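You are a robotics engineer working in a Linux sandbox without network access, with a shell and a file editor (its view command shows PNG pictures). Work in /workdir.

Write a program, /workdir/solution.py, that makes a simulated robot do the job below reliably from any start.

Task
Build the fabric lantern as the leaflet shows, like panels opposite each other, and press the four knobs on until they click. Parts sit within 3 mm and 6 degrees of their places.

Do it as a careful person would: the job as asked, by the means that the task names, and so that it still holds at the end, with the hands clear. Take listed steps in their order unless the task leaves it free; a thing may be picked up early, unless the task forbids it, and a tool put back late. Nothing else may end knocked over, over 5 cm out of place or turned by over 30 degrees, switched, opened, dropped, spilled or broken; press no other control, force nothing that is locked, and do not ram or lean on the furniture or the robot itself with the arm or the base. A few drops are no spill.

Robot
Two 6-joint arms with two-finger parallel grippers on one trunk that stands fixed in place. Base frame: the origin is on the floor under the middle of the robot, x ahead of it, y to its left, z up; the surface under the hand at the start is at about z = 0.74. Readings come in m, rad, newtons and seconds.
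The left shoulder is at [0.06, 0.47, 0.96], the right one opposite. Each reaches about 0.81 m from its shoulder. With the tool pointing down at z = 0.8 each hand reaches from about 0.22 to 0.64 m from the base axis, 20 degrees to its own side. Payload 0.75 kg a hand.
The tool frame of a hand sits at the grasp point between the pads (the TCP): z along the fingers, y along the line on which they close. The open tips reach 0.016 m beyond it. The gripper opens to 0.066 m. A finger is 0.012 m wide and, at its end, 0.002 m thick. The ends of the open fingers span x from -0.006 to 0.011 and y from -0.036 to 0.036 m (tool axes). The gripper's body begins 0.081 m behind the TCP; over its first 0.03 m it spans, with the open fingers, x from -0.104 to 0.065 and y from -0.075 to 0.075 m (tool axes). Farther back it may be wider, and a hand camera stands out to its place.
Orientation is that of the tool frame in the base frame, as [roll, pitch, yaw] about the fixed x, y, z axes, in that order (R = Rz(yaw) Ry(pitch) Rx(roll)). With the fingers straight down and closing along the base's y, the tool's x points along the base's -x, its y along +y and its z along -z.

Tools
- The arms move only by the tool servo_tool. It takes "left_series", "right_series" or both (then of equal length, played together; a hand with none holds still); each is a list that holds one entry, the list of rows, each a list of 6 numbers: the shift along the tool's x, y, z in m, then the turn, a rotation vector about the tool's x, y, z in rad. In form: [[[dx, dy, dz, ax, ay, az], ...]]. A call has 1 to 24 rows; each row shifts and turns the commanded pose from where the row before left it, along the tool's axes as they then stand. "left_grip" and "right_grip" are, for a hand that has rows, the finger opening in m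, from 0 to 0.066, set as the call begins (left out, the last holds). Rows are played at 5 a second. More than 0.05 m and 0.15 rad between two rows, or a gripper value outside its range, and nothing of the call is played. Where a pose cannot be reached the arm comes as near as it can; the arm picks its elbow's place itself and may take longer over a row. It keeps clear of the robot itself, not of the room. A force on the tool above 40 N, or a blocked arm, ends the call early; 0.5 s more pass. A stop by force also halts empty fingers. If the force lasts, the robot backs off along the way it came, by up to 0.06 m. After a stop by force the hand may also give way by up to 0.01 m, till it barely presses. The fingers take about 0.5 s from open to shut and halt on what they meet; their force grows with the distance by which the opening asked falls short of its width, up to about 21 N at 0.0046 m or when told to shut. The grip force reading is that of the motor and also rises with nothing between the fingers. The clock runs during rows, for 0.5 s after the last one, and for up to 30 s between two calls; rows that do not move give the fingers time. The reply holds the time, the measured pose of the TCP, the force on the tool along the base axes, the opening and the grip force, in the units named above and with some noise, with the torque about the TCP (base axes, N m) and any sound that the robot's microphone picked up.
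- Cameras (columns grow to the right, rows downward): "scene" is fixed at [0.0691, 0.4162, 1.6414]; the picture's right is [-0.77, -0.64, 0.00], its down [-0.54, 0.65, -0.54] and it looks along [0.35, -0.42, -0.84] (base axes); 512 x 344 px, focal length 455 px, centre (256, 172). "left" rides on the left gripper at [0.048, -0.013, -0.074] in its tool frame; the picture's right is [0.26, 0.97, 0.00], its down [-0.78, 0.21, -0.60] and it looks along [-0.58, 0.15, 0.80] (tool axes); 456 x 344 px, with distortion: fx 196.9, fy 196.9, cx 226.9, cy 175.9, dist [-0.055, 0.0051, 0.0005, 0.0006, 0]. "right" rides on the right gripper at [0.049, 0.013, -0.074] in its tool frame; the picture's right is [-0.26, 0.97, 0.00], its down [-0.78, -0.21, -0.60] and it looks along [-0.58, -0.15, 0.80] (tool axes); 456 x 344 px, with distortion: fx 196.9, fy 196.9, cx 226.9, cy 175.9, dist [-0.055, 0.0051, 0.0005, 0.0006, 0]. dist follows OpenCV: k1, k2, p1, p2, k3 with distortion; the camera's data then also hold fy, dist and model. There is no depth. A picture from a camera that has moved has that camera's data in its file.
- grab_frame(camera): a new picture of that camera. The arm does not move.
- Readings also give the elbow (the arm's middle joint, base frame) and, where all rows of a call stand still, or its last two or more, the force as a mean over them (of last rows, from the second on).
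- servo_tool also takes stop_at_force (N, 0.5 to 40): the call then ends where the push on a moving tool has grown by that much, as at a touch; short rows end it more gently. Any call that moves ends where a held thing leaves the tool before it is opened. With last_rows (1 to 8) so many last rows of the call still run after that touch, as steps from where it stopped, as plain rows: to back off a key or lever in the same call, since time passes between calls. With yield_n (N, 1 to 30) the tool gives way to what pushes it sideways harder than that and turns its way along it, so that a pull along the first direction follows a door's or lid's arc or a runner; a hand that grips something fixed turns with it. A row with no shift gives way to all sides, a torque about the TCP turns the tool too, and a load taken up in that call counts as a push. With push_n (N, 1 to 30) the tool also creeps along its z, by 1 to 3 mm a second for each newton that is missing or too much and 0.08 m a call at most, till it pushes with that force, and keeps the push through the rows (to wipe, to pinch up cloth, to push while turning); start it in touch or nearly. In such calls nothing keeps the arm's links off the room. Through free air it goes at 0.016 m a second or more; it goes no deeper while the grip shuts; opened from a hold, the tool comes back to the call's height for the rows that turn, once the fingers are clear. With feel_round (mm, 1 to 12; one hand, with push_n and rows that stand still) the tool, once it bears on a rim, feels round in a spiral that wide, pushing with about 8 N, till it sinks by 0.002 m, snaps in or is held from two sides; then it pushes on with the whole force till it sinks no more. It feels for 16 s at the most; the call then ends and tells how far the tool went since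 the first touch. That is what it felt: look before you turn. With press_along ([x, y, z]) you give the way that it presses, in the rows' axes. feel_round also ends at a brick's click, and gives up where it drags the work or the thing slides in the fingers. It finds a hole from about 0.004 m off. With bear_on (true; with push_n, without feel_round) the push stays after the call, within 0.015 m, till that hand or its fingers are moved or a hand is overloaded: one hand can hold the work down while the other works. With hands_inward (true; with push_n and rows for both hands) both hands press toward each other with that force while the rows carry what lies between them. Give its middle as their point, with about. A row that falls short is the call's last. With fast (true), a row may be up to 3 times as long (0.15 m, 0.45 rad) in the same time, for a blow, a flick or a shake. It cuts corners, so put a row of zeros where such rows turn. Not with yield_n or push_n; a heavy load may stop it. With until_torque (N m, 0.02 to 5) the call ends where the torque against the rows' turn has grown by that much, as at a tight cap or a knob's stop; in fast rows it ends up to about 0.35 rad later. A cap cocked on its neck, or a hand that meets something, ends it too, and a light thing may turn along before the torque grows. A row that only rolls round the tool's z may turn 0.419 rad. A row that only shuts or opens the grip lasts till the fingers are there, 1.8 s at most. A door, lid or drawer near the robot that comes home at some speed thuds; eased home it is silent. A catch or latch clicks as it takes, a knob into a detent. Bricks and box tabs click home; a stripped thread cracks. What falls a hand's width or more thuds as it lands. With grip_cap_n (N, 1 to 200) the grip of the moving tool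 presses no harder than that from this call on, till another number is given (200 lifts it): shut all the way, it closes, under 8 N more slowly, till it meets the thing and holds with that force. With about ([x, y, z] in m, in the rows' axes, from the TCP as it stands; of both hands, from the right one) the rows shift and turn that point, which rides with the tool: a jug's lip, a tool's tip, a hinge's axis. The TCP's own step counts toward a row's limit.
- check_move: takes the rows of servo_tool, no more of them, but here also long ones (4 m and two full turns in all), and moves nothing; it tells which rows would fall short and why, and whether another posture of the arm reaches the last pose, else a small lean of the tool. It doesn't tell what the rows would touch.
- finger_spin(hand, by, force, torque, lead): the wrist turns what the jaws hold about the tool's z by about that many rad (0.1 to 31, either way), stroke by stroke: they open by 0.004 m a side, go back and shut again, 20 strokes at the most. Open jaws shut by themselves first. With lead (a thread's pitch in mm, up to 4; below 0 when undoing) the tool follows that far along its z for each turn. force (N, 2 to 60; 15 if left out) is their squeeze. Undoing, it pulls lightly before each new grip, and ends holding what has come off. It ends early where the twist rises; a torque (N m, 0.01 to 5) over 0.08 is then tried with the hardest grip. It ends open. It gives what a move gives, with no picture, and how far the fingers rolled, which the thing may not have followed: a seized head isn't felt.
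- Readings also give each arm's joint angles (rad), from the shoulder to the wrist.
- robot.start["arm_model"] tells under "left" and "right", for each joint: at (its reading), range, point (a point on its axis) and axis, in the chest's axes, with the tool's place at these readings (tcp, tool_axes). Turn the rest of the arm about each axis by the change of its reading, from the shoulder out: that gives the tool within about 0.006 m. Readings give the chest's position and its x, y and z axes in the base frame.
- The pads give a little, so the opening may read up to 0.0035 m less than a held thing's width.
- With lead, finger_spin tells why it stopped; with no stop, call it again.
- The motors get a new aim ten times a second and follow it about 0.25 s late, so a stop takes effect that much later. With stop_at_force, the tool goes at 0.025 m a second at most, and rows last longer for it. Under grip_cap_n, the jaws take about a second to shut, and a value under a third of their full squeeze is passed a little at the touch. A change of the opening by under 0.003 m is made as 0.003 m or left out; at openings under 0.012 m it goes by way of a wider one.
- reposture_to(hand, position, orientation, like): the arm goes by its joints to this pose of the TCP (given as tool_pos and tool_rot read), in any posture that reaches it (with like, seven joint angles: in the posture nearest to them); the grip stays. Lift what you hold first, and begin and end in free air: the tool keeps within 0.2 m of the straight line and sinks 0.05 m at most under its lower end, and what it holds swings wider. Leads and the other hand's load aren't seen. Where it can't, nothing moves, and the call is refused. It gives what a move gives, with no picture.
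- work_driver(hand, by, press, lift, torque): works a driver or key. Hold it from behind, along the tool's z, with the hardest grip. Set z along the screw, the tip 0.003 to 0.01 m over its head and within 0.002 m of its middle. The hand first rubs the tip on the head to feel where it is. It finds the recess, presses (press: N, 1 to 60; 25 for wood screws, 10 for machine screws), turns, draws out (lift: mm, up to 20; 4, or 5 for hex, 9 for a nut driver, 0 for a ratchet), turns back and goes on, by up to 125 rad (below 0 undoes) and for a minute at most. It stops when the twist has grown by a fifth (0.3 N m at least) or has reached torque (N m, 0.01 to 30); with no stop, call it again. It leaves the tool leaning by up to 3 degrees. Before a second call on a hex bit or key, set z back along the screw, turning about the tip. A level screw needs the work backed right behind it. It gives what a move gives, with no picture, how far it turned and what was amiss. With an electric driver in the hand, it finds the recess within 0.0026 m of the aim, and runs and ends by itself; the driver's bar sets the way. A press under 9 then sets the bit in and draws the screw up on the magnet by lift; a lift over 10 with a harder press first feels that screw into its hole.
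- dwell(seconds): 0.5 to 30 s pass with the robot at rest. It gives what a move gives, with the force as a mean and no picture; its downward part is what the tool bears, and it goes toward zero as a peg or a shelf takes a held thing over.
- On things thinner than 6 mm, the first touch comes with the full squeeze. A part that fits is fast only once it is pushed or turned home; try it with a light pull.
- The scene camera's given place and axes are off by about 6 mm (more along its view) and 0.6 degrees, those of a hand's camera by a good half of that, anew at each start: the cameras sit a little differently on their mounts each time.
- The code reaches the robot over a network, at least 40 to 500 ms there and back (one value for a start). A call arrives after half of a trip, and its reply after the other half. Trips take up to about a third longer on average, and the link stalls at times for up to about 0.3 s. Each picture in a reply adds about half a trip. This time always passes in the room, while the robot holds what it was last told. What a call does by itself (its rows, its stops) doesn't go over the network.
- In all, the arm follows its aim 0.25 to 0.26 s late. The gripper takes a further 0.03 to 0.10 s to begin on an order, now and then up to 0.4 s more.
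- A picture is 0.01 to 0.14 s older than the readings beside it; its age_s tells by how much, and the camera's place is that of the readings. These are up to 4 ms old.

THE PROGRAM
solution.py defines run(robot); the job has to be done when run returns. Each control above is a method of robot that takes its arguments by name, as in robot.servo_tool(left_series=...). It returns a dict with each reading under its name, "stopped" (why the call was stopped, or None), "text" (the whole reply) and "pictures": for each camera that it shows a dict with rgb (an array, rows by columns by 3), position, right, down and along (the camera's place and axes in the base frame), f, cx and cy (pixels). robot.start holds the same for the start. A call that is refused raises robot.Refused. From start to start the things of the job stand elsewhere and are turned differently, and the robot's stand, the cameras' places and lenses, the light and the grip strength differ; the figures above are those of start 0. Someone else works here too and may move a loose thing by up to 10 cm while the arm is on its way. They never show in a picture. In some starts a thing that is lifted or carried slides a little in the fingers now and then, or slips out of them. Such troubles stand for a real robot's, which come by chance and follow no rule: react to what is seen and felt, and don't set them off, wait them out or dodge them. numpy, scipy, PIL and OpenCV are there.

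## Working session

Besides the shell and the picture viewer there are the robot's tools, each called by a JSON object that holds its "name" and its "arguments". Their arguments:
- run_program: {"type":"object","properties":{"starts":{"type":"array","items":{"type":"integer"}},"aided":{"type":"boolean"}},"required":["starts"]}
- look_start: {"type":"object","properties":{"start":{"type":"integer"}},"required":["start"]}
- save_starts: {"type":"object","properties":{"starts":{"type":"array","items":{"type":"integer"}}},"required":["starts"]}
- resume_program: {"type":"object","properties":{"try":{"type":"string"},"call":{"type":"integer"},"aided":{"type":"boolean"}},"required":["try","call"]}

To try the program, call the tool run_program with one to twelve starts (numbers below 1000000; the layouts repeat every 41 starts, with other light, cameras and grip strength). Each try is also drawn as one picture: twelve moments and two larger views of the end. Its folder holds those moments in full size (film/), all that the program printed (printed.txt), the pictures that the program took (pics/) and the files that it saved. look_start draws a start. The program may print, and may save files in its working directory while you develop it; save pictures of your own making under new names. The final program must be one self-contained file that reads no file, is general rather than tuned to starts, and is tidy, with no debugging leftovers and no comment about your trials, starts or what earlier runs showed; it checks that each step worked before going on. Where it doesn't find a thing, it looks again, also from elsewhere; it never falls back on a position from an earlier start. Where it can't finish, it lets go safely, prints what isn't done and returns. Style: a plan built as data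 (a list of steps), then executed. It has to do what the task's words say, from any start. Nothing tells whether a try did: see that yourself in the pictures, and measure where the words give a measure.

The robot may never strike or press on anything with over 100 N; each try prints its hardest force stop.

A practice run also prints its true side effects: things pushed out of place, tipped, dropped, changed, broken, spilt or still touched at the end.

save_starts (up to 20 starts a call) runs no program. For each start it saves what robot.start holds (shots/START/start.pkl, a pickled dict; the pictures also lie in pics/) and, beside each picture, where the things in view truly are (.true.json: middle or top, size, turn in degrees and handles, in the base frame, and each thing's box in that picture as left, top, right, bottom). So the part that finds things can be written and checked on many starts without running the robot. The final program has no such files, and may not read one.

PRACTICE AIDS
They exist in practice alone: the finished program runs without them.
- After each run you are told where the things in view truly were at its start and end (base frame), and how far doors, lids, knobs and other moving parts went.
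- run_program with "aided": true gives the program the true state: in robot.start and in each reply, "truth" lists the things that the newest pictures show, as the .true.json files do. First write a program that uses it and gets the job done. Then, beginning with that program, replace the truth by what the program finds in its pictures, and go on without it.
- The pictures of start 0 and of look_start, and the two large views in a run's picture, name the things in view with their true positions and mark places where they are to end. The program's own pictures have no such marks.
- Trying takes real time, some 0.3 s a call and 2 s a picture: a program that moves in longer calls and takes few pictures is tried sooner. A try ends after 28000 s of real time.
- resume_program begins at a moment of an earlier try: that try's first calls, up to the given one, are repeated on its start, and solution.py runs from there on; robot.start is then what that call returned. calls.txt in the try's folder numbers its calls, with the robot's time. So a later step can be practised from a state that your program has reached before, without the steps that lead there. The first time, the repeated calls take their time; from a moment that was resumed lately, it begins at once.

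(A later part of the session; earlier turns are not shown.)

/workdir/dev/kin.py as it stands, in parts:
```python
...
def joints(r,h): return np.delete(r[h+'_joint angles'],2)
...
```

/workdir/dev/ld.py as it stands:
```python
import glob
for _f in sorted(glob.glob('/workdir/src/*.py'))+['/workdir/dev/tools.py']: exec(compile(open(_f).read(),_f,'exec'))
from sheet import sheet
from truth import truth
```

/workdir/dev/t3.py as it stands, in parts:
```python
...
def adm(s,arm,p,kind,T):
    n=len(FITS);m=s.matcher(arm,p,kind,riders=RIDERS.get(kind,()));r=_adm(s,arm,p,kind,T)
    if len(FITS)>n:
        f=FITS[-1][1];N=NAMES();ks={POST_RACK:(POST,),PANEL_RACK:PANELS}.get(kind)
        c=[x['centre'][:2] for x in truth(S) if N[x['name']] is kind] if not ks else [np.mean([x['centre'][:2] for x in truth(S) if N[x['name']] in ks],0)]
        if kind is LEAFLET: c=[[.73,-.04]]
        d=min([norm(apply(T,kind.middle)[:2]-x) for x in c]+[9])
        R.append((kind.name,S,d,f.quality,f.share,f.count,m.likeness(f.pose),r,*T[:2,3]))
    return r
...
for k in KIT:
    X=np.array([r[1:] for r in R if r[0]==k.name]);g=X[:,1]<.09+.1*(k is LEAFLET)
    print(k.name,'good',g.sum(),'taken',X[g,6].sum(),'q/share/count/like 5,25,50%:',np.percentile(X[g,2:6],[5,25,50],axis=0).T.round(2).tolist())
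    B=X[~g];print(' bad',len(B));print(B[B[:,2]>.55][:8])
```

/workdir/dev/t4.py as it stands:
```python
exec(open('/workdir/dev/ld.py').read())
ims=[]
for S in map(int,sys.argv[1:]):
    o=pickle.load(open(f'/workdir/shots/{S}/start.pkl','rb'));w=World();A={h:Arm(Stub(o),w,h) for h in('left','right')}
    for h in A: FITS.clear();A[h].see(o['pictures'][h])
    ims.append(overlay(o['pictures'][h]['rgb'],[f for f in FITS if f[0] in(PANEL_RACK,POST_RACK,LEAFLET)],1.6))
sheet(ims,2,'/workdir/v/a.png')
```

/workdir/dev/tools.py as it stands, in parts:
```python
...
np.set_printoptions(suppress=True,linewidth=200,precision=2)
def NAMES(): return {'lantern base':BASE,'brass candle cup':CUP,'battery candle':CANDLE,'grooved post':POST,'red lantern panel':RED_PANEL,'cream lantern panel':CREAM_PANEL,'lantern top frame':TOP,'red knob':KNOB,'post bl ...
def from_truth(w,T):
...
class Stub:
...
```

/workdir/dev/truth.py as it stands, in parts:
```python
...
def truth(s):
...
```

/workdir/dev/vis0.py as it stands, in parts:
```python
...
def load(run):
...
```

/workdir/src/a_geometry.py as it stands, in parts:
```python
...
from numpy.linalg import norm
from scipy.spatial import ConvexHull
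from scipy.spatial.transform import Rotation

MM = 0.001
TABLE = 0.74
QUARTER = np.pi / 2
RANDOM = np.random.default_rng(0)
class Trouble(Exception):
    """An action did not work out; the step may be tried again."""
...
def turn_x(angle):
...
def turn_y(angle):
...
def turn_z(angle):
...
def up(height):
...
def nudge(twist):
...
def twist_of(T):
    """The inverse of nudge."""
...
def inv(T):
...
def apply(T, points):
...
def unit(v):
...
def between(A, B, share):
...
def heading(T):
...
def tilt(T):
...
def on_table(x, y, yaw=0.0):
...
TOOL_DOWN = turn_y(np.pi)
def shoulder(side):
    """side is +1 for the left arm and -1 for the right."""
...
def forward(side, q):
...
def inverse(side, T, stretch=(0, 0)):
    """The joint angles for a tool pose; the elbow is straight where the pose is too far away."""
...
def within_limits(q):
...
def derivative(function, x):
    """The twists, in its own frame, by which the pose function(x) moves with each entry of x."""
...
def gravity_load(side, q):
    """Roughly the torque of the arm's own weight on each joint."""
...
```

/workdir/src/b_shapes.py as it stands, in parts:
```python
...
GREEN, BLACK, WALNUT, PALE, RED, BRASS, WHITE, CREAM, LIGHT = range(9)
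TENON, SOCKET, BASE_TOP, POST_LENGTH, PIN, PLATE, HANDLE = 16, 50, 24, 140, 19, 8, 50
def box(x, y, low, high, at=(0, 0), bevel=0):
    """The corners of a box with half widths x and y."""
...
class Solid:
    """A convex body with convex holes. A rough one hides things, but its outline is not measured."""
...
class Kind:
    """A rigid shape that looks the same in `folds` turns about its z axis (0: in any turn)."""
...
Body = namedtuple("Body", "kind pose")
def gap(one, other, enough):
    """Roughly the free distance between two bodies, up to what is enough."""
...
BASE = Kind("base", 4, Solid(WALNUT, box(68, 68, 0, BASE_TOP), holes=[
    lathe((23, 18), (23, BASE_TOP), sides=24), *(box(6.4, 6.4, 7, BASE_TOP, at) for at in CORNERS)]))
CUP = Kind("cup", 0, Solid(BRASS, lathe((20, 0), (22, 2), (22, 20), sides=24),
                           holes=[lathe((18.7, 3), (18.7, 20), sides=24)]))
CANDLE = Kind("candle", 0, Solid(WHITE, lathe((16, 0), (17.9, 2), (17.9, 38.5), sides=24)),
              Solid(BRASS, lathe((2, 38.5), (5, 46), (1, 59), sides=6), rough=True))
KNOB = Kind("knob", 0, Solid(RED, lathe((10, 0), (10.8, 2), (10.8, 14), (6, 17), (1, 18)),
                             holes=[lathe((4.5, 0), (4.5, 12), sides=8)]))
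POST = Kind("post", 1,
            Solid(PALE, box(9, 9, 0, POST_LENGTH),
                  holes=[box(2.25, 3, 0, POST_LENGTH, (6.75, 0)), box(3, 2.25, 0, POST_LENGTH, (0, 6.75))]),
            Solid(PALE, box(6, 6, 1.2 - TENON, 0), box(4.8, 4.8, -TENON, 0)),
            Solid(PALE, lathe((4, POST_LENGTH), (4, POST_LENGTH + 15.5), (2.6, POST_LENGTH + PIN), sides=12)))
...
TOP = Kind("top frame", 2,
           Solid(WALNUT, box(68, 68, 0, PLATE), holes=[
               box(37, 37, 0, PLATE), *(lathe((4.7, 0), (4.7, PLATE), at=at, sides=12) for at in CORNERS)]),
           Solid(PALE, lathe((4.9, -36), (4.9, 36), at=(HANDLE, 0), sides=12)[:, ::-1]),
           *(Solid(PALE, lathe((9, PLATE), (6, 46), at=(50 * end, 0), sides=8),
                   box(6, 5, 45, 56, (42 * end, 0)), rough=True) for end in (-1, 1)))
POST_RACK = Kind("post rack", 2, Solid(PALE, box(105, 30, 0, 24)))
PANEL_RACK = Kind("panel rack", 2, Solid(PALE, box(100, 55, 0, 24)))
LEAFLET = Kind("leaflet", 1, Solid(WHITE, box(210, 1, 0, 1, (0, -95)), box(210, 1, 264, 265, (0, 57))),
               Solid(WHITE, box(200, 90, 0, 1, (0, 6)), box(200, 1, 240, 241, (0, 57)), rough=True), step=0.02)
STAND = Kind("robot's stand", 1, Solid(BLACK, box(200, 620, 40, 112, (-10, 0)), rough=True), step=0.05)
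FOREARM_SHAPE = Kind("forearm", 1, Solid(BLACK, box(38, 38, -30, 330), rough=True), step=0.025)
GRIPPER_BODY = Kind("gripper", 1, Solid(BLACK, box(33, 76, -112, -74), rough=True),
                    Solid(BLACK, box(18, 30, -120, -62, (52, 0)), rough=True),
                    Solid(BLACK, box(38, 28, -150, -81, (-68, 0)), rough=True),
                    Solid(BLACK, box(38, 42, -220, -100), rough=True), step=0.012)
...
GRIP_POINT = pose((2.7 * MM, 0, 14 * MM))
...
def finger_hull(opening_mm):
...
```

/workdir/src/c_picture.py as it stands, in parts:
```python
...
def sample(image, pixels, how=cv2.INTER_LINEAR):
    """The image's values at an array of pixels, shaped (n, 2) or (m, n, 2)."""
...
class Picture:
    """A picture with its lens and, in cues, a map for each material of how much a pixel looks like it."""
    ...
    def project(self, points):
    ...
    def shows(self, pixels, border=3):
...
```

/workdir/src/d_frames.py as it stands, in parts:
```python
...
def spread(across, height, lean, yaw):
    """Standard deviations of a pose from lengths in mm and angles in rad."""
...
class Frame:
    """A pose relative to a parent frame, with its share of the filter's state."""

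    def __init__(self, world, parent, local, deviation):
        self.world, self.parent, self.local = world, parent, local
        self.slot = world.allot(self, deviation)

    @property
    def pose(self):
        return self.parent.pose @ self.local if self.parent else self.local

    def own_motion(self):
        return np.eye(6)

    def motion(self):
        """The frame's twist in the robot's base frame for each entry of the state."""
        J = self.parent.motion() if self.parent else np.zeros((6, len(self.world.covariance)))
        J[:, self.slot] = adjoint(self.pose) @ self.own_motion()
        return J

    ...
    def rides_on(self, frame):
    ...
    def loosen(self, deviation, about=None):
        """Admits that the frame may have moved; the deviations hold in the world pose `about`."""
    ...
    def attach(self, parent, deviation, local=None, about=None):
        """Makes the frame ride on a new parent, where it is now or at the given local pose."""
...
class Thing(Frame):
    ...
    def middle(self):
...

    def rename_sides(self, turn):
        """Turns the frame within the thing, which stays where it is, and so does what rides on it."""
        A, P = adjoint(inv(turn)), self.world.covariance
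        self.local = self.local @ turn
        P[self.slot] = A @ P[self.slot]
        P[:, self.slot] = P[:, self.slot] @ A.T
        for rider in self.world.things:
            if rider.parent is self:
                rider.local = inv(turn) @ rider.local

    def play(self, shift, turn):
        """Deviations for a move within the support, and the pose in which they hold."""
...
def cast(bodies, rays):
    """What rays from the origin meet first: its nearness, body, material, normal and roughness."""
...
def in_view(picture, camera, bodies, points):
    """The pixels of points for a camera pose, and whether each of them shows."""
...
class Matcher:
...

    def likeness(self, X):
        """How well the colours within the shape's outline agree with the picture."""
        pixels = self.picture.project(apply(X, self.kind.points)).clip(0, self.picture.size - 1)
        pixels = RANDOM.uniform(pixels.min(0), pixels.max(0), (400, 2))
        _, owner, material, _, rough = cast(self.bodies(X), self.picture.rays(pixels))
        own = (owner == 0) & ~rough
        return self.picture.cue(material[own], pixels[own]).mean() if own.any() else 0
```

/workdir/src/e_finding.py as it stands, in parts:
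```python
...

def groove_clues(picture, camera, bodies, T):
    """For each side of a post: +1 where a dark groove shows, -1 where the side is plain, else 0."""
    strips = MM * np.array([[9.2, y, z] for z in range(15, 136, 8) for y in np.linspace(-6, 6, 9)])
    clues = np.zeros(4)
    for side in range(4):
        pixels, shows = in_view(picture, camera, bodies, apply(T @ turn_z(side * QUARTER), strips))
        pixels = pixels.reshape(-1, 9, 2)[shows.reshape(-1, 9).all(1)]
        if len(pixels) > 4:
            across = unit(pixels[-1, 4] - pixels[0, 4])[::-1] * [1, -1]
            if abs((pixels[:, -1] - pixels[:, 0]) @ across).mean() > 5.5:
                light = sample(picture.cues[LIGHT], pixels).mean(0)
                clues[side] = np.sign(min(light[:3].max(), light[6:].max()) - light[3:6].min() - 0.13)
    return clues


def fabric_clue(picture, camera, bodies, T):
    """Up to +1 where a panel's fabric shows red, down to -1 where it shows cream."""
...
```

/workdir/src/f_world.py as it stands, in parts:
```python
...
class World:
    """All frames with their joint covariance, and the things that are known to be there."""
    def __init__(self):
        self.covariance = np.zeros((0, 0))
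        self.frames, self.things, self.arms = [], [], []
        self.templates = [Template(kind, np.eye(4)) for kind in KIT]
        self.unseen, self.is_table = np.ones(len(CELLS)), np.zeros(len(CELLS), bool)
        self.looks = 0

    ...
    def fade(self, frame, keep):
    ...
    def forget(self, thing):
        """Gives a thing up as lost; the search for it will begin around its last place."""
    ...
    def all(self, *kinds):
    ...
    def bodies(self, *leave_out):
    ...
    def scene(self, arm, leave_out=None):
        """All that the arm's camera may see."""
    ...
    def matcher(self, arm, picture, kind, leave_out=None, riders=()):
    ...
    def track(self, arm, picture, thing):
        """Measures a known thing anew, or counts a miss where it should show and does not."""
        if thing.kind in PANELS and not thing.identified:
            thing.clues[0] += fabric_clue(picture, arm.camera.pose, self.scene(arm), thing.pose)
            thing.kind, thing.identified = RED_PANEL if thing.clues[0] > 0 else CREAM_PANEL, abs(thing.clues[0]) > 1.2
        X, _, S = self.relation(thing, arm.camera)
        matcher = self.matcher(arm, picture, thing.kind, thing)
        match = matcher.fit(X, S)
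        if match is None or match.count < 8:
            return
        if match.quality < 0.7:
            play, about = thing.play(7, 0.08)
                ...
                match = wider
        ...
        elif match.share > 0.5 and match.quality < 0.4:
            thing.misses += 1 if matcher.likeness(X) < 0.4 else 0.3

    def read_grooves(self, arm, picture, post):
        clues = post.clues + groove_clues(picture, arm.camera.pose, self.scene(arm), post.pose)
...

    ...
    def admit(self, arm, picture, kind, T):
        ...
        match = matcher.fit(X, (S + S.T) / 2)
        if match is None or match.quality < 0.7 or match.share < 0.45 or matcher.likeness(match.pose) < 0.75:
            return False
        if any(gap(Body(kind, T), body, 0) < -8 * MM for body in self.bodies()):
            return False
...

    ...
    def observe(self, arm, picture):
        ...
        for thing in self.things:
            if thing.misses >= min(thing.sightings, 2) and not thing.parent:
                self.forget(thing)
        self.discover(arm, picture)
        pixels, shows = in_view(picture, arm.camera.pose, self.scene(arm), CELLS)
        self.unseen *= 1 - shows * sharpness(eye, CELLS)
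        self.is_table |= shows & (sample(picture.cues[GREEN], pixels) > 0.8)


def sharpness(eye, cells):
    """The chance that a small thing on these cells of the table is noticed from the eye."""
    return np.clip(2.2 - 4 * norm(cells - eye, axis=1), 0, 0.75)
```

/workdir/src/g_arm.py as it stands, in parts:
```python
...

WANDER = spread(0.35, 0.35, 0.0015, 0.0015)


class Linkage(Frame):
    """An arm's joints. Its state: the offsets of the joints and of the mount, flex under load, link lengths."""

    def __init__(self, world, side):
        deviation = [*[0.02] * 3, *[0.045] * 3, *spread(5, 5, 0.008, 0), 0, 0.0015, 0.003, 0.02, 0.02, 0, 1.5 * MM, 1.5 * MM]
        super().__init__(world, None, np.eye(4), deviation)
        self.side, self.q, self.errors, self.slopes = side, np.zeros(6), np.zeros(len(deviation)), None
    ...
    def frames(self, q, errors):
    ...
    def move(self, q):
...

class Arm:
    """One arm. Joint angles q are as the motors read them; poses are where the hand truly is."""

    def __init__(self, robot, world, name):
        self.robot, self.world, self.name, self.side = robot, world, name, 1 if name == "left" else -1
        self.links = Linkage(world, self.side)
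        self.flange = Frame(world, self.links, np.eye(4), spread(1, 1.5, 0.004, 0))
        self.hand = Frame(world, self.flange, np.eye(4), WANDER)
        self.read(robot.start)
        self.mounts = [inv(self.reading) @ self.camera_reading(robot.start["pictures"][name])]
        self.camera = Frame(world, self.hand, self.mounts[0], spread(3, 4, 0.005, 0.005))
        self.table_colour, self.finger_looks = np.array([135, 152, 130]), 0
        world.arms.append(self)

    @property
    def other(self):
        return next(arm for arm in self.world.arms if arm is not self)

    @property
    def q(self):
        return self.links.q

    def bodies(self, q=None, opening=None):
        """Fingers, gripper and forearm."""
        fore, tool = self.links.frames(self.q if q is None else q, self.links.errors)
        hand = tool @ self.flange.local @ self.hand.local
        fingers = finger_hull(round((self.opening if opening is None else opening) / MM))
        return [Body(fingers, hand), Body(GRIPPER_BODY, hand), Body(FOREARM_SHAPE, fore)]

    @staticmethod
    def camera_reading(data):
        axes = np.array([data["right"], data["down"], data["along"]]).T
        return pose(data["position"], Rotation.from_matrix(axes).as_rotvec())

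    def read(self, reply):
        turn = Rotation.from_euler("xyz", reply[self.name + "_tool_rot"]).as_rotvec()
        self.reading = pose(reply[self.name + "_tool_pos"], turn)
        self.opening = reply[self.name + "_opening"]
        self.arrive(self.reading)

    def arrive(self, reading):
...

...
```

View /workdir/v/a.png

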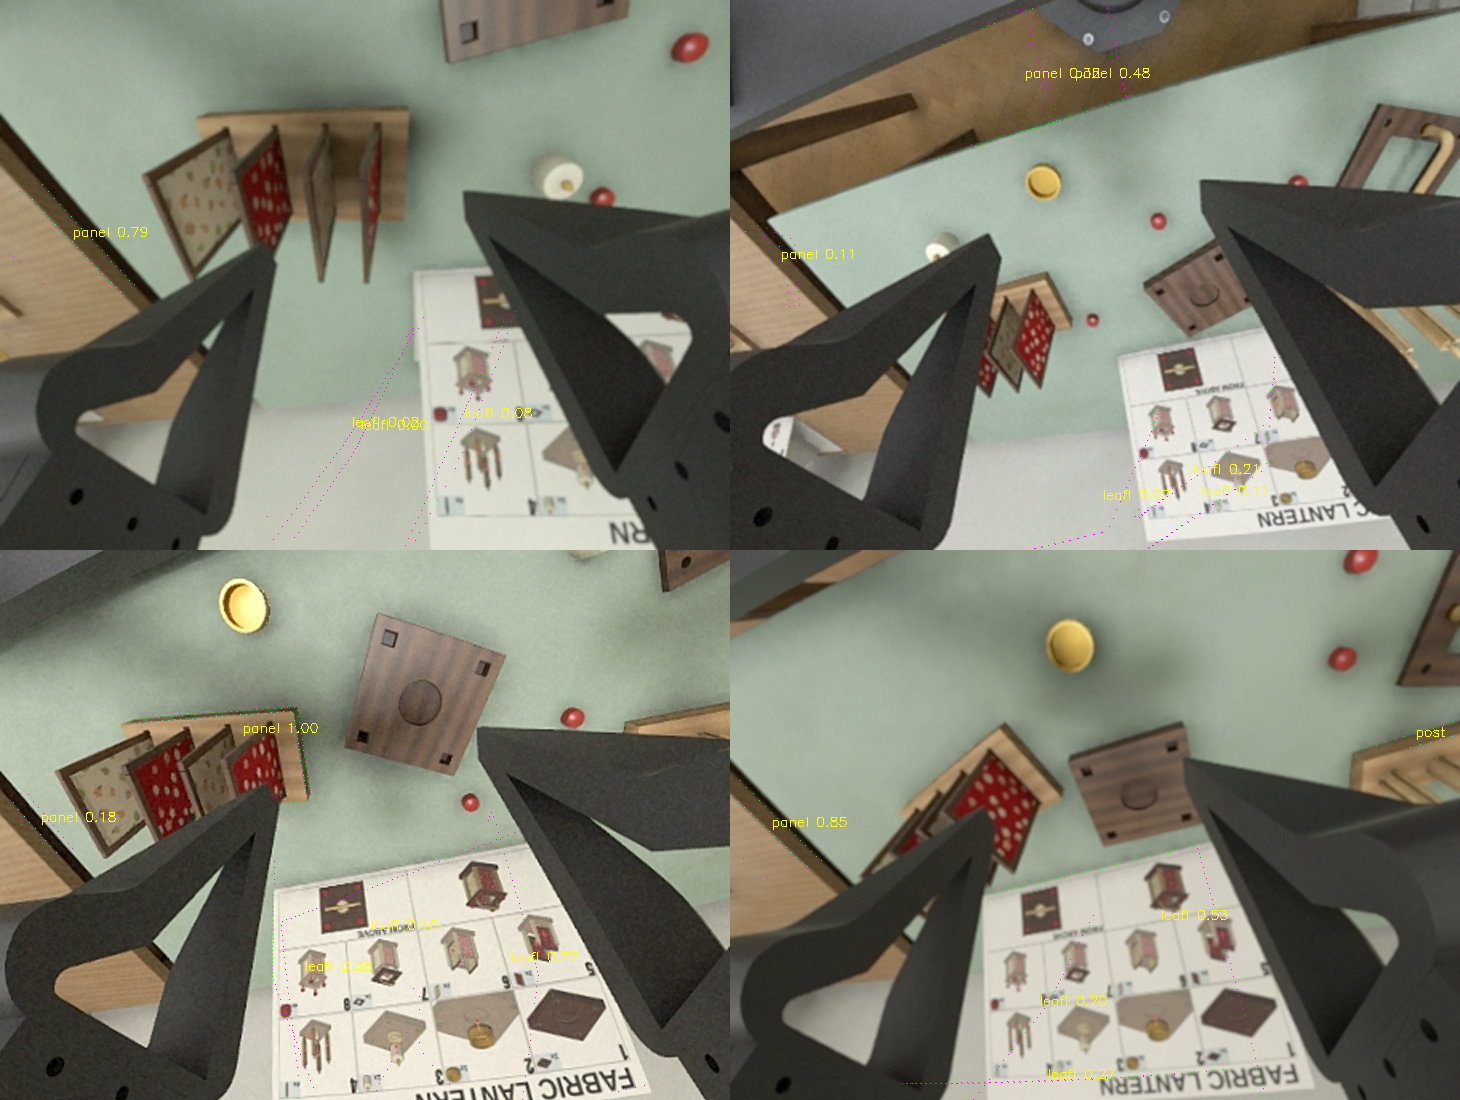

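```bash
cd /workdir; python - <<'E'
s=open('src/e_finding.py').read()
a=s.index('KIT = ');b=s.index('def groove_clues')
s=s[:a]+'''KIT = {TOP: 1, BASE: 1, PANEL_RACK: 1, POST_RACK: 1, CUP: 1, CANDLE: 1, KNOB: 4}
RIDERS = {POST_RACK: [Body(POST, pose((x * MM, 0, 24 * MM))) for x in (-78, -26, 26, 78)],
          PANEL_RACK: [Body(kind, pose((x * MM, 0, 6 * MM), (0, 0, QUARTER)))
                       for kind, x in zip(2 * PANELS, (-72, -24, 24, 72))]}
AREA = np.array([[0.17, -0.66], [0.70, 0.56]])
GRID = np.array([[(x, y, TABLE) for y in np.arange(*AREA[:, 1], 0.025)] for x in np.arange(*AREA[:, 0], 0.025)])
CELLS = GRID.reshape(-1, 3)


class Template:
    """A resting shape in rough: groups of points of one material each, and a ring of table around them."""

    def __init__(self, kind, rest):
        self.kind, self.rest = kind, rest
        steps = np.linspace(-1, 1, 40) * (kind.radius + 0.012)
        spots = np.array(list(itertools.product(steps, steps, [0]))) + apply(rest, kind.middle) * [1, 1, 0]
        near, _, material, _, rough = cast([Body(kind, up(-50) @ rest)], spots - [0, 0, 50])
        inner = spots[near > 0] + np.outer(50 - 50 / near[near > 0], [0, 0, 1])
        groups = [(m, inner[material[near > 0] == m]) for m in set(material[(near > 0) & ~rough])]
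        for rider in {rider for rider, _ in RIDERS.get(kind, ())}:
            groups.append((rider.solids[-1].material, [T[:3, 3] + [0, 0, z * MM] for z in range(70, 130, 5)
                                                       for other, T in RIDERS[kind] if other is rider]))
        distance = cdist(spots[:, :2], inner[:, :2])
        ring = np.flatnonzero(abs(distance.min(1) - 0.006 - 0.04 * kind.radius) < 0.002 + 0.02 * kind.radius)
        ring = RANDOM.choice(ring, 24, replace=False)
        raised = spots[ring] + inner[distance[ring].argmin(1)] * [0, 0, 1]
        self.points = np.vstack([spots[ring], raised, *(RANDOM.choice(points, 24) for _, points in groups)])
        self.materials = np.repeat([GREEN, GREEN, *(m for m, _ in groups)], 24)

    @staticmethod
    def placed(points, places):
        """Points of the shape when it lies at places, each given as x, y and yaw."""
        turned = (points[..., 0] + 1j * points[..., 1]) * np.exp(1j * places[..., 2])
        return np.stack(np.broadcast_arrays(turned.real + places[..., 0], turned.imag + places[..., 1],
                                            points[..., 2] + TABLE), -1)

    def score(self, picture, camera, free, places):
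        pixels = picture.project(np.float32(apply(inv(camera), self.placed(self.points, places[:, None]))))
        cue, bare = picture.cue(self.materials, pixels), sample(picture.cues[GREEN], pixels)
        cue = np.where(self.materials == GREEN, cue, 0.1 + 0.7 * cue + 0.2 * (1 - bare))
        cue = np.where(picture.shows(pixels) & (sample(free, pixels) > 0), cue, 0.35).reshape(len(places), -1, 24)
        ring, groups = cue[:, :2].max(1).mean(1), cue[:, 2:].mean(2)
        inside = np.all((places[:, :2] > AREA[0]) & (places[:, :2] < AREA[1]), 1)
        return inside * ring**0.4 * groups.prod(1) ** (0.6 / groups.shape[1])

    def guesses(self, picture, camera, free, most):
        """Poses on the table at which the shape covers free pixels of its colour, the best first."""
        material = self.kind.solids[0].material
        near_table = cv2.dilate(np.uint8(picture.cues[GREEN] > 0.6), np.ones((21, 21)))
        pixels = np.argwhere((picture.cues[material] > 0.6) & free & near_table)[:, ::-1]
        if len(pixels) < 12:
            return
        rays = picture.rays(RANDOM.choice(pixels, 2000)) @ camera[:3, :3].T
        places = np.outer(RANDOM.uniform(-np.pi, np.pi, 2000), [0, 0, 1])
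        anchors = self.placed(RANDOM.choice(self.points[self.materials == material], 2000), places) - camera[:3, 3]
        places[:, :2] = (rays * (anchors[:, 2:] / np.minimum(rays[:, 2:], -1e-3)) - anchors)[:, :2]
        scores = self.score(picture, camera, free, places)
        for _ in range(most):
            if scores.max() < 0.4:
                return
            place = places[scores.argmax()]
            scores[norm((places - place)[:, :2], axis=1) < 0.025] = 0
            for width in (0.2, 0.15, 0.1, 0.06, 0.03):
                tries = place + width * RANDOM.normal(size=(100, 3)) * [self.kind.radius, self.kind.radius, 1]
                tries[0] = place
                results = self.score(picture, camera, free, tries)
                place = tries[results > results.max() - 0.01].mean(0)
            if results.max() > 0.52:
                yield on_table(*place) @ self.rest


'''+s[b:]
open('src/e_finding.py','w').write(s)
s=open('src/a_geometry.py').read()
s=s.replace('from scipy.spatial.transform','from scipy.spatial.distance import cdist\nfrom scipy.spatial.transform')
open('src/a_geometry.py','w').write(s)
s=open('src/b_shapes.py').read()
a=s.index('LEAFLET = ');b=s.index('STAND = ')
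open('src/b_shapes.py','w').write(s[:a]+s[b:])
s=open('src/d_frames.py').read()
a=s.index('    def likeness')
s=s[:a]+'''    def likeness(self, X):
        """How well the picture's colours agree within the shape's outline, and how well around it."""
        pixels = self.picture.project(apply(X, self.kind.points))
        pixels = RANDOM.uniform(*np.clip([pixels.min(0) - 6, pixels.max(0) + 6], 0, self.picture.size - 1), (600, 2))
        _, owner, material, _, rough = cast(self.bodies(X), self.picture.rays(pixels))
        cue = self.picture.cue(material, pixels)
        return [cue[part].sum() / max(part.sum(), 1) for part in ((owner == 0) & ~rough, owner < 0)]
'''
open('src/d_frames.py','w').write(s)
s=open('src/f_world.py').read()
s=s.replace('matcher.likeness(X) < 0.4','matcher.likeness(X)[0] < 0.4')
s=s.replace('''        if match is None or match.quality < 0.7 or match.share < 0.45 or matcher.likeness(match.pose) < 0.75:
            return False
        if any(gap''','''        if match is None or match.quality < 0.7 or match.share < 0.5:
            return False
        within, around = matcher.likeness(match.pose)
        if within + match.quality < 1.6 or around < 0.65:
            return False
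        if any(gap''')
s=s.replace('''        self.unseen, self.is_table = np.ones(len(CELLS)), np.zeros(len(CELLS), bool)
''','''        self.unseen = np.ones(len(CELLS))
        self.is_table, self.is_paper = np.zeros((2, len(CELLS)), bool)
        self.leaflet = CELLS[:0]
''').replace('''pixels) > 0.8)
''','''pixels) > 0.8)
        self.is_paper |= shows & (sample(picture.cues[WHITE], pixels) > 0.7)
        paper = np.uint8(self.is_paper & ~self.is_table & (CELLS[:, 0] > 0.55)).reshape(GRID.shape[:2])
        self.leaflet = GRID[cv2.morphologyEx(paper, cv2.MORPH_OPEN, np.ones((1, 3))) > 0]
''')
open('src/f_world.py','w').write(s)
s=open('dev/tools.py').read()
import re
s=re.sub(r'    for t in g\(LEAFLET\).*\n','',s).replace("'leaflet':LEAFLET","'leaflet':None")
open('dev/tools.py','w').write(s)
s=open('dev/t3.py').read()
s=s.replace("        if kind is LEAFLET: c=[[.73,-.04]]\n","").replace("+.1*(k is LEAFLET)","").replace("m.likeness(f.pose),r","*m.likeness(f.pose),r").replace("X[g,6]","X[g,7]").replace("X[g,2:6]","X[g,2:7]").replace("B[:,2]>.55][:8]","B[:,2]+B[:,5]>1.5][:8]")
open('dev/t3.py','w').write(s)
E
sed -i 's/,LEAFLET//' dev/t4.py; OMP_NUM_THREADS=1 python dev/t3.py; for r in 011_start2 011_start19; do OMP_NUM_THREADS=1 python dev/t2.py $r | cut -c1-200; done
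```

```text
top frame good 39 taken 39.0 q/share/count/like 5,25,50%: [[0.82, 0.86, 0.88], [0.78, 0.92, 1.0], [102.83, 152.35, 177.0], [0.81, 0.88, 0.9], [0.9, 0.93, 0.95]]
 bad 10
[]
base good 109 taken 36.0 q/share/count/like 5,25,50%: [[0.05, 0.12, 0.56], [0.24, 0.45, 0.63], [25.56, 42.2, 57.8], [0.26, 0.43, 0.74], [0.76, 0.91, 0.96]]
 bad 13
[]
panel rack good 84 taken 19.0 q/share/count/like 5,25,50%: [[0.06, 0.12, 0.41], [0.44, 0.64, 0.74], [29.54, 48.82, 57.85], [0.12, 0.36, 0.54], [0.72, 0.82, 0.9]]
 bad 132
[[ 2.    0.57  0.78  0.61 41.7   0.73  0.75  0.    0.48  0.24]
 [20.    0.52  0.71  0.73 71.9   0.86  0.92  0.    0.52  0.23]]
post rack good 61 taken 36.0 q/share/count/like 5,25,50%: [[0.13, 0.37, 0.96], [0.62, 0.74, 0.81], [46.8, 55.9, 62.4], [0.31, 0.58, 0.82], [0.52, 0.78, 0.87]]
 bad 20
[[ 2.    0.54  0.76  0.8  59.4   0.81  0.85  0.    0.44 -0.28]
 [ 2.    0.55  0.76  0.79 58.4   0.83  0.86  0.    0.45 -0.28]
 [21.    0.52  0.66  0.6  51.3   0.89  0.65  0.    0.22 -0.29]]
cup good 89 taken 21.0 q/share/count/like 5,25,50%: [[0.0, 0.42, 0.64], [0.44, 1.0, 1.0], [15.28, 28.0, 29.3], [0.11, 0.43, 0.87], [0.63, 0.84, 0.87]]
 bad 1
[]
candle good 33 taken 31.0 q/share/count/like 5,25,50%: [[0.5, 0.83, 0.87], [0.68, 1.0, 1.0], [22.62, 29.2, 31.1], [0.66, 0.86, 0.88], [0.57, 0.95, 0.97]]
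 bad 118
[]
knob good 155 taken 144.0 q/share/count/like 5,25,50%: [[1.0, 1.0, 1.0], [0.48, 1.0, 1.0], [8.0, 16.0, 18.0], [0.68, 0.77, 0.81], [0.82, 0.86, 0.87]]
 bad 43
[]
0 right 0.55s base:2 knob:3 knob:4 knob:3 knob:4 []
1 left 0.37s base:4 knob:7 knob:9 knob:10 knob:5 top :13 post cup:2 cand:10 [('p', 0), ('p', 0), ('p', 0), ('p', 0)]
2 left 0.19s base:3 knob:4 knob:5 knob:5 knob:3 top :6 post cup:2 cand:6 [('p', 0), ('p', 0), ('p', 0), ('p', 0)]
3 right 0.15s base:3 knob:5 knob:6 knob:6 knob:4 top :6 post cup:3 cand:7 pane [('p', 0), ('p', 0), ('p', 0), ('p', 0), ('r', 0), ('c', 0), ('r', 0), ('c', 0)]
4 left 0.18s base:1 knob:2 knob:3 knob:4 knob:1 top :3 post cup:1 cand:4 pane [('p', 0), ('p', 1), ('p', 0), ('p', 0), ('c', 0), ('c', 0), ('c', 0), ('c', 0)]
5 left 0.10s base:1 knob:2 knob:3 knob:4 knob:1 top :3 post cup:1 cand:4 pane [('p', 1), ('p', 1), ('p', 0), ('p', 0), ('c', 0), ('c', 0), ('c', 0), ('c', 0)]
6 left 0.22s base:1 knob:2 knob:2 knob:3 knob:1 top :3 post cup:1 cand:3 pane [('p', 1), ('p', 1), ('p', 0), ('p', 0), ('r', 0), ('c', 0), ('c', 0), ('c', 0)]
11 left 0.11s base:3 knob:2 knob:2 knob:2 knob:3 top :2 post cup:3 cand:2 pane [('p', 1), ('p', 1), ('p', 0), ('p', 0), ('r', 1), ('c', 0), ('c', 0), ('c', 0)]
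17 right 0.12s base:3 knob:2 knob:1 knob:1 knob:2 top :1 post cup:3 cand:2 pane [('p', 1), ('p', 1), ('p', 1), ('p', 0), ('r', 1), ('c', 0), ('c', 0), ('c', 0)]
23 right 0.11s base:2 knob:1 knob:1 knob:1 knob:2 top :1 post cup:2 cand:1 pane [('p', 1), ('p', 1), ('p', 1), ('p', 0), ('r', 1), ('c', 1), ('r', 1), ('c', 1)]
29 right 0.10s base:2 knob:1 knob:1 knob:1 knob:2 top :1 post cup:2 cand:1 pane [('p', 1), ('p', 1), ('p', 1), ('p', 0), ('r', 1), ('c', 1), ('r', 1), ('c', 1)]
35 right 0.13s base:3 knob:2 knob:1 knob:1 knob:2 top :1 post cup:3 cand:1 pane [('p', 1), ('p', 1), ('p', 1), ('p', 0), ('r', 1), ('c', 1), ('r', 1), ('c', 1)]
0 right 0.48s top :36 base:25 post cup:15 cand:23 knob:28 knob:31 knob:28 [('p', 0), ('p', 0), ('p', 0), ('p', 0)]
1 left 0.24s top :14 base:9 post cup:6 cand:9 knob:11 knob:12 knob:10 knob:12 [('p', 0), ('p', 0), ('p', 0), ('p', 0)]
2 left 0.15s top :14 base:10 post cup:8 cand:11 knob:12 knob:12 knob:11 knob:12 [('p', 0), ('p', 0), ('p', 0), ('p', 0)]
3 right 0.25s top :14 base:11 post cup:9 cand:11 knob:12 knob:13 knob:12 knob:13 pane [('p', 0), ('p', 0), ('p', 0), ('p', 0), ('r', 0), ('c', 0), ('r', 0), ('c', 0)]
4 left 0.15s top :10 base:8 post cup:8 cand:9 knob:8 knob:9 knob:8 knob:8 pane [('p', 0), ('p', 0), ('p', 0), ('p', 0), ('c', 0), ('c', 0), ('c', 0), ('c', 0)]
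5 left 0.09s top :9 base:7 post cup:7 cand:8 knob:8 knob:9 knob:8 knob:8 pane [('p', 0), ('p', 0), ('p', 0), ('p', 0), ('c', 0), ('c', 0), ('c', 0), ('c', 0)]
6 left 0.12s top :10 base:8 post cup:8 cand:9 knob:9 knob:10 knob:8 knob:9 pane [('p', 0), ('p', 0), ('p', 0), ('p', 0), ('c', 0), ('c', 0), ('c', 0), ('c', 0)]
11 left 0.11s top :10 base:8 post cup:9 cand:10 knob:9 knob:10 knob:8 knob:9 pane [('p', 0), ('p', 0), ('p', 0), ('p', 0), ('r', 1), ('c', 0), ('c', 0), ('c', 0)]
17 right 0.23s top :10 base:8 post cup:8 cand:9 knob:8 knob:9 knob:8 knob:9 pane [('p', 0), ('p', 0), ('p', 0), ('p', 0), ('r', 1), ('c', 0), ('r', 0), ('c', 0)]
23 right 0.10s top :10 base:8 post cup:8 cand:8 knob:8 knob:9 knob:8 knob:9 pane [('p', 0), ('p', 0), ('p', 0), ('p', 0), ('r', 1), ('c', 1), ('r', 1), ('c', 1)]
29 right 0.09s top :10 base:7 post cup:7 cand:8 knob:8 knob:9 knob:8 knob:8 pane [('p', 0), ('p', 0), ('p', 0), ('p', 0), ('r', 1), ('c', 1), ('r', 1), ('c', 1)]
```

```bash
cd /workdir; python - <<'E'
s=open('src/f_world.py').read()
s=s.replace('''            thing.clues[0] += fabric_clue(picture, arm.camera.pose, self.scene(arm), thing.pose)
            thing.kind, thing.identified = RED_PANEL if thing.clues[0] > 0 else CREAM_PANEL, abs(thing.clues[0]) > 1.2
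''','''            self.read_fabric(arm, picture, thing)
''').replace('''    def read_grooves(''','''    def read_fabric(self, arm, picture, panel):
        panel.clues += fabric_clue(picture, arm.camera.pose, self.scene(arm), panel.pose)
        if abs(panel.clues[0]) > 0.2:
            panel.kind = RED_PANEL if panel.clues[0] > 0 else CREAM_PANEL
        panel.identified = abs(panel.clues[0]) > 0.9

    def read_grooves(''').replace("within + match.quality < 1.6 or","within + match.quality < 1.6 + 0.1 * (kind in RIDERS) or")
s=s.replace('''            if thing.misses >= min(thing.sightings, 2) and not thing.parent:
                self.forget(thing)
''','''            built_in = any(part.seat and part.rides_on(thing) for part in self.things)
            if thing.misses >= 2 - (thing.sightings == 1) and not built_in and not thing.holder:
                self.forget(thing)
''')
s+='''

class Room:
    """What a moving arm has to keep clear of: bodies, the robot's stand, a floor and the leaning leaflet."""

    def __init__(self, world, bodies, floor=TABLE):
        self.bodies, self.floor, self.leaflet = [*bodies, Body(STAND, on_table(0, 0))], floor, world.leaflet[:, :2]
        self.middles = np.array([apply(T, kind.middle) for kind, T in self.bodies])
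        self.radii = np.array([kind.radius for kind, _ in self.bodies])

    def clearance(self, body, enough):
        points = apply(body.pose, body.kind.points)
        enough = min(enough, points[:, 2].min() - self.floor)
        feet = points[:, :2] - np.outer(points[:, 2] - TABLE, [0.55, 0])
        enough = min(enough, cdist(feet[feet[:, 0] > 0.53], self.leaflet).min(initial=1) - 0.015)
        distances = norm(self.middles - apply(body.pose, body.kind.middle), axis=1) - self.radii - body.kind.radius
        for number in np.flatnonzero(distances < max(enough, 0)):
            enough = gap(body, self.bodies[number], enough)
        return enough
'''
open('src/f_world.py','w').write(s)
s=open('src/d_frames.py').read()
s=s.replace('''    def rename_sides''','''    @property
    def holder(self):
        return next((arm for arm in self.world.arms if arm.held is self), None)

    def rename_sides''')
open('src/d_frames.py','w').write(s)
s=open('src/g_arm.py').read()
a=s.index('class Arm:')
s=s[:a].replace('WANDER = spread(0.35, 0.35, 0.0015, 0.0015)\n','''WANDER = spread(0.35, 0.35, 0.0015, 0.0015)
LEVERS = np.array([0.6, 0.6, 0.45, 0.3, 0.3, 0.11])
STIFFNESS = np.array([45, 250, 227, 45, 120, 18])
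# By how much a command leads a falling and a rising joint, and how that grows with the joint's load.
LEAD = 1e-3 * np.array([[-5, 0, 0, -2.6, -2, -4.3], [5, 0, 0, 2, 0.4, 6.3]])
LEAD_BY_LOAD = 1e-3 * np.array([[0, -4.4, -5.3, -10, -3, 0], [0, -1.1, -1.15, -10, -3, 0]])
STICKY_JOINTS = (0, 1, 2, 5)
WIDE_OPEN, MARGIN = 0.066, 0.015
''')+'''class Arm:
    """One arm. Joint angles q are as the motors read them; poses are where the hand truly is."""

    def __init__(self, robot, world, name):
        self.robot, self.world, self.name, self.side = robot, world, name, 1 if name == "left" else -1
        self.links = Linkage(world, self.side)
        self.flange = Frame(world, self.links, np.eye(4), spread(1, 1.5, 0.004, 0))
        self.hand = Frame(world, self.flange, np.eye(4), WANDER)
        self.read(robot.start)
        self.mounts = [inv(self.reading) @ self.camera_reading(robot.start["pictures"][name])]
        self.camera = Frame(world, self.hand, self.mounts[0], spread(3, 4, 0.005, 0.005))
        self.picture, self.finger_looks = None, 0
        self.command, self.extra_lead = None, np.zeros((2, 6))
        self.held, self.held_opening, self.clicks = None, 0, 0
        self.parking = inverse(self.side, pose((0.29, 0.45 * self.side, 1.08)) @ TOOL_DOWN)
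        world.arms.append(self)

    @property
    def other(self):
        return next(arm for arm in self.world.arms if arm is not self)

    @property
    def q(self):
        return self.links.q

    def solve(self, T):
        return self.links.solve(T @ inv(self.flange.local @ self.hand.local))

    def bodies(self, q=None, opening=None):
        """Fingers, gripper and forearm."""
        fore, tool = self.links.frames(self.q if q is None else q, self.links.errors)
        hand = tool @ self.flange.local @ self.hand.local
        fingers = finger_hull(round((self.opening if opening is None else opening) / MM))
        return [Body(fingers, hand), Body(GRIPPER_BODY, hand), Body(FOREARM_SHAPE, fore)]

    # Sensing

    @staticmethod
    def camera_reading(data):
        axes = np.array([data["right"], data["down"], data["along"]]).T
        return pose(data["position"], Rotation.from_matrix(axes).as_rotvec())

    def read(self, reply):
        """Merges the readings of the joints with those of the tool."""
        turn = Rotation.from_euler("xyz", reply[self.name + "_tool_rot"]).as_rotvec()
        q = np.delete(reply[self.name + "_joint angles"], 2)
        weights = np.repeat([3.5, 0.35], 3)
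        J = weights[:, None] * derivative(functools.partial(forward, self.side), q)
        miss = weights * twist_of(inv(forward(self.side, q)) @ pose(reply[self.name + "_tool_pos"], turn))
        self.arrive(q + np.linalg.solve(J.T @ J + np.eye(6), J.T @ miss))
        self.reading, self.opening = forward(self.side, self.q), reply[self.name + "_opening"]

    def arrive(self, q):
        """Takes over joint angles. What the arm's model does not explain is forgotten as the arm moves on."""
        keep = 0.97 * np.exp(-norm(q - self.q) / 0.5)
        self.links.move(q)
        self.hand.local = nudge(keep * twist_of(self.hand.local))
        self.world.fade(self.hand, keep)
        self.hand.loosen(WANDER * np.sqrt(1 - keep**2), self.hand.pose @ up(-0.1))

    def see(self, data):
        reading = self.camera_reading(data)
        self.mounts.append(inv(self.reading) @ reading)
        mount = self.mounts[0] @ nudge(np.median([twist_of(inv(self.mounts[0]) @ T) for T in self.mounts[:12]], 0))
        self.arrive(inverse(self.side, reading @ inv(mount)))
        self.picture = Picture(data, self.picture.table_colour if self.picture else (135, 152, 130))
        self.world.observe(self, self.picture)

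    def look(self):
        self.see(self.robot.grab_frame(camera=self.name)["pictures"][self.name])

    # Moving

    def lead(self, q, way):
        """How far the command must lead the joints to move them the given way: +1, -1, or 0 to stay."""
        falling, rising = LEAD + LEAD_BY_LOAD * gravity_load(self.side, q) + self.extra_lead
        return falling + (rising - falling) * (way + 1) / 2

    def rows_to(self, command, pace=1.0):
        """The rows that take the command to the given one along a straight line of the joints."""
        for parts in itertools.count(1):
            poses = [forward(self.side, q) for q in np.linspace(self.command, command, parts + 1)]
            rows = np.array([twist_of(inv(A) @ B) for A, B in zip(poses, poses[1:])])
            if max(norm(rows[:, :3], axis=1).max() / 0.048, norm(rows[:, 3:], axis=1).max() / 0.145) < pace:
                self.command = command
                return rows.tolist()

    def send(self, rows, **options):
        for first in range(0, len(rows), 24):
            reply = self.robot.servo_tool(**{self.name + "_series": [rows[first:first + 24]]}, **options)
            for arm in self.world.arms:
                arm.read(reply)
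            self.clicks += "click" in reply["text"]
            cut_short = reply["stopped"] or "out of reach" in reply["text"]
            if cut_short:
                self.command = self.q
            if self.held and self.opening < self.held_opening / 2:
                self.drop()
            if cut_short:
                raise Trouble(f"the {self.name} arm was stopped: {reply['stopped'] or 'out of reach'}")

    def drop(self):
        thing, self.held = self.held, None
        self.world.forget(thing)
        raise Trouble(f"the {thing.kind.name} slipped out of the fingers")

    def take_command(self):
        """Sets the commanded pose outright, since rows only shift it."""
        self.command = self.q + self.lead(self.q, 0)
        T = forward(self.side, self.command)
        self.read(self.robot.reposture_to(hand=self.name, position=T[:3, 3].tolist(),
                                          orientation=Rotation.from_matrix(T[:3, :3]).as_euler("xyz").tolist(),
                                          like=np.insert(self.command, 2, 0).tolist()))

    def drive(self, corners, pace=1.0, touching=False):
        """Moves the joints through the corners, taking up their friction first wherever they turn round."""
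        rows, start, way = [], self.q, None
        for goal in corners:
            before, way = way, np.sign((goal - start).round(5))
            if before is None or pace > 0.5 or np.any(way != before):
                rows += self.rows_to(start + self.lead(start, way))
            rows += self.rows_to(goal + self.lead(goal, way), pace)
            moved, start = abs(goal - start) > 0.008, goal
        self.send(rows + [[0.0] * 6])
        if not touching:
            gain = np.array([0.3, 0.3, 0.3, 0.15, 0.08, 0.3]) * moved
            self.extra_lead += [way < 0, way > 0] * gain * (start - self.q).clip(-0.008, 0.008)

    def aim(self, T, point=GRIP_POINT, touching=False):
        """Moves the hand straight to T, with most care for the point. Sticky joints stay put if they may."""
        start, goal = self.hand.pose @ point, T @ point
        parts = 1 + int(norm(goal[:3, 3] - start[:3, 3]) / 0.022)
        corners = [self.solve(between(start, goal, (k + 1) / parts) @ inv(point)) for k in range(parts)]
        if np.any(abs(np.diff([self.q, *corners], axis=0)) > 0.7):
            raise Trouble("the way leads out of the arm's reach")
        if parts == 1:
            J = derivative(lambda q: forward(self.side, q) @ point, corners[0]) / spread(0.3, 0.5, 0.008, 0.005)[:, None]
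            options = []
            for still in itertools.product((False, True), repeat=len(STICKY_JOINTS)):
                free = ~np.isin(range(6), np.compress(still, STICKY_JOINTS))
                change = np.where(free, 0, self.q - corners[0])
                change[free] = np.linalg.lstsq(J[:, free], -J @ change, rcond=None)[0]
                options.append((norm(J @ change) ** 2 + free.sum(), corners[0] + change))
            corners = [min(options, key=lambda option: option[0])[1]]
        self.drive(corners, 0.07 if touching and parts == 1 else 0.25, touching)

    def push(self, force=0.0):
        """Stays in place and presses down with the force."""
        J = derivative(lambda q: forward(self.side, q) @ GRIP_POINT, self.q)
        torque = -force * self.reading[2, :3] @ J[:3]
        way = np.clip(torque / STIFFNESS / 0.01, -1, 1)
        self.send(self.rows_to(self.q + self.lead(self.q, way) + torque / STIFFNESS, 0.15) + [[0.0] * 6])

    def grip(self, opening):
        self.send([[0.0] * 6], **{self.name + "_grip": float(opening)})

    # Finding a way

    def spare(self, room, q, enough, opening=None):
        """The room left around fingers, gripper, forearm and load, beyond what their shapes may be off."""
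        bodies = self.bodies(q, opening)
        if self.held and opening is None:
            bodies.append(Body(self.held.kind, bodies[0].pose @ self.held.local))
        return [room.clearance(body, enough + off) - off for body, off in zip(bodies, np.array([2, 7, 10, 2]) * MM)]

    def room(self):
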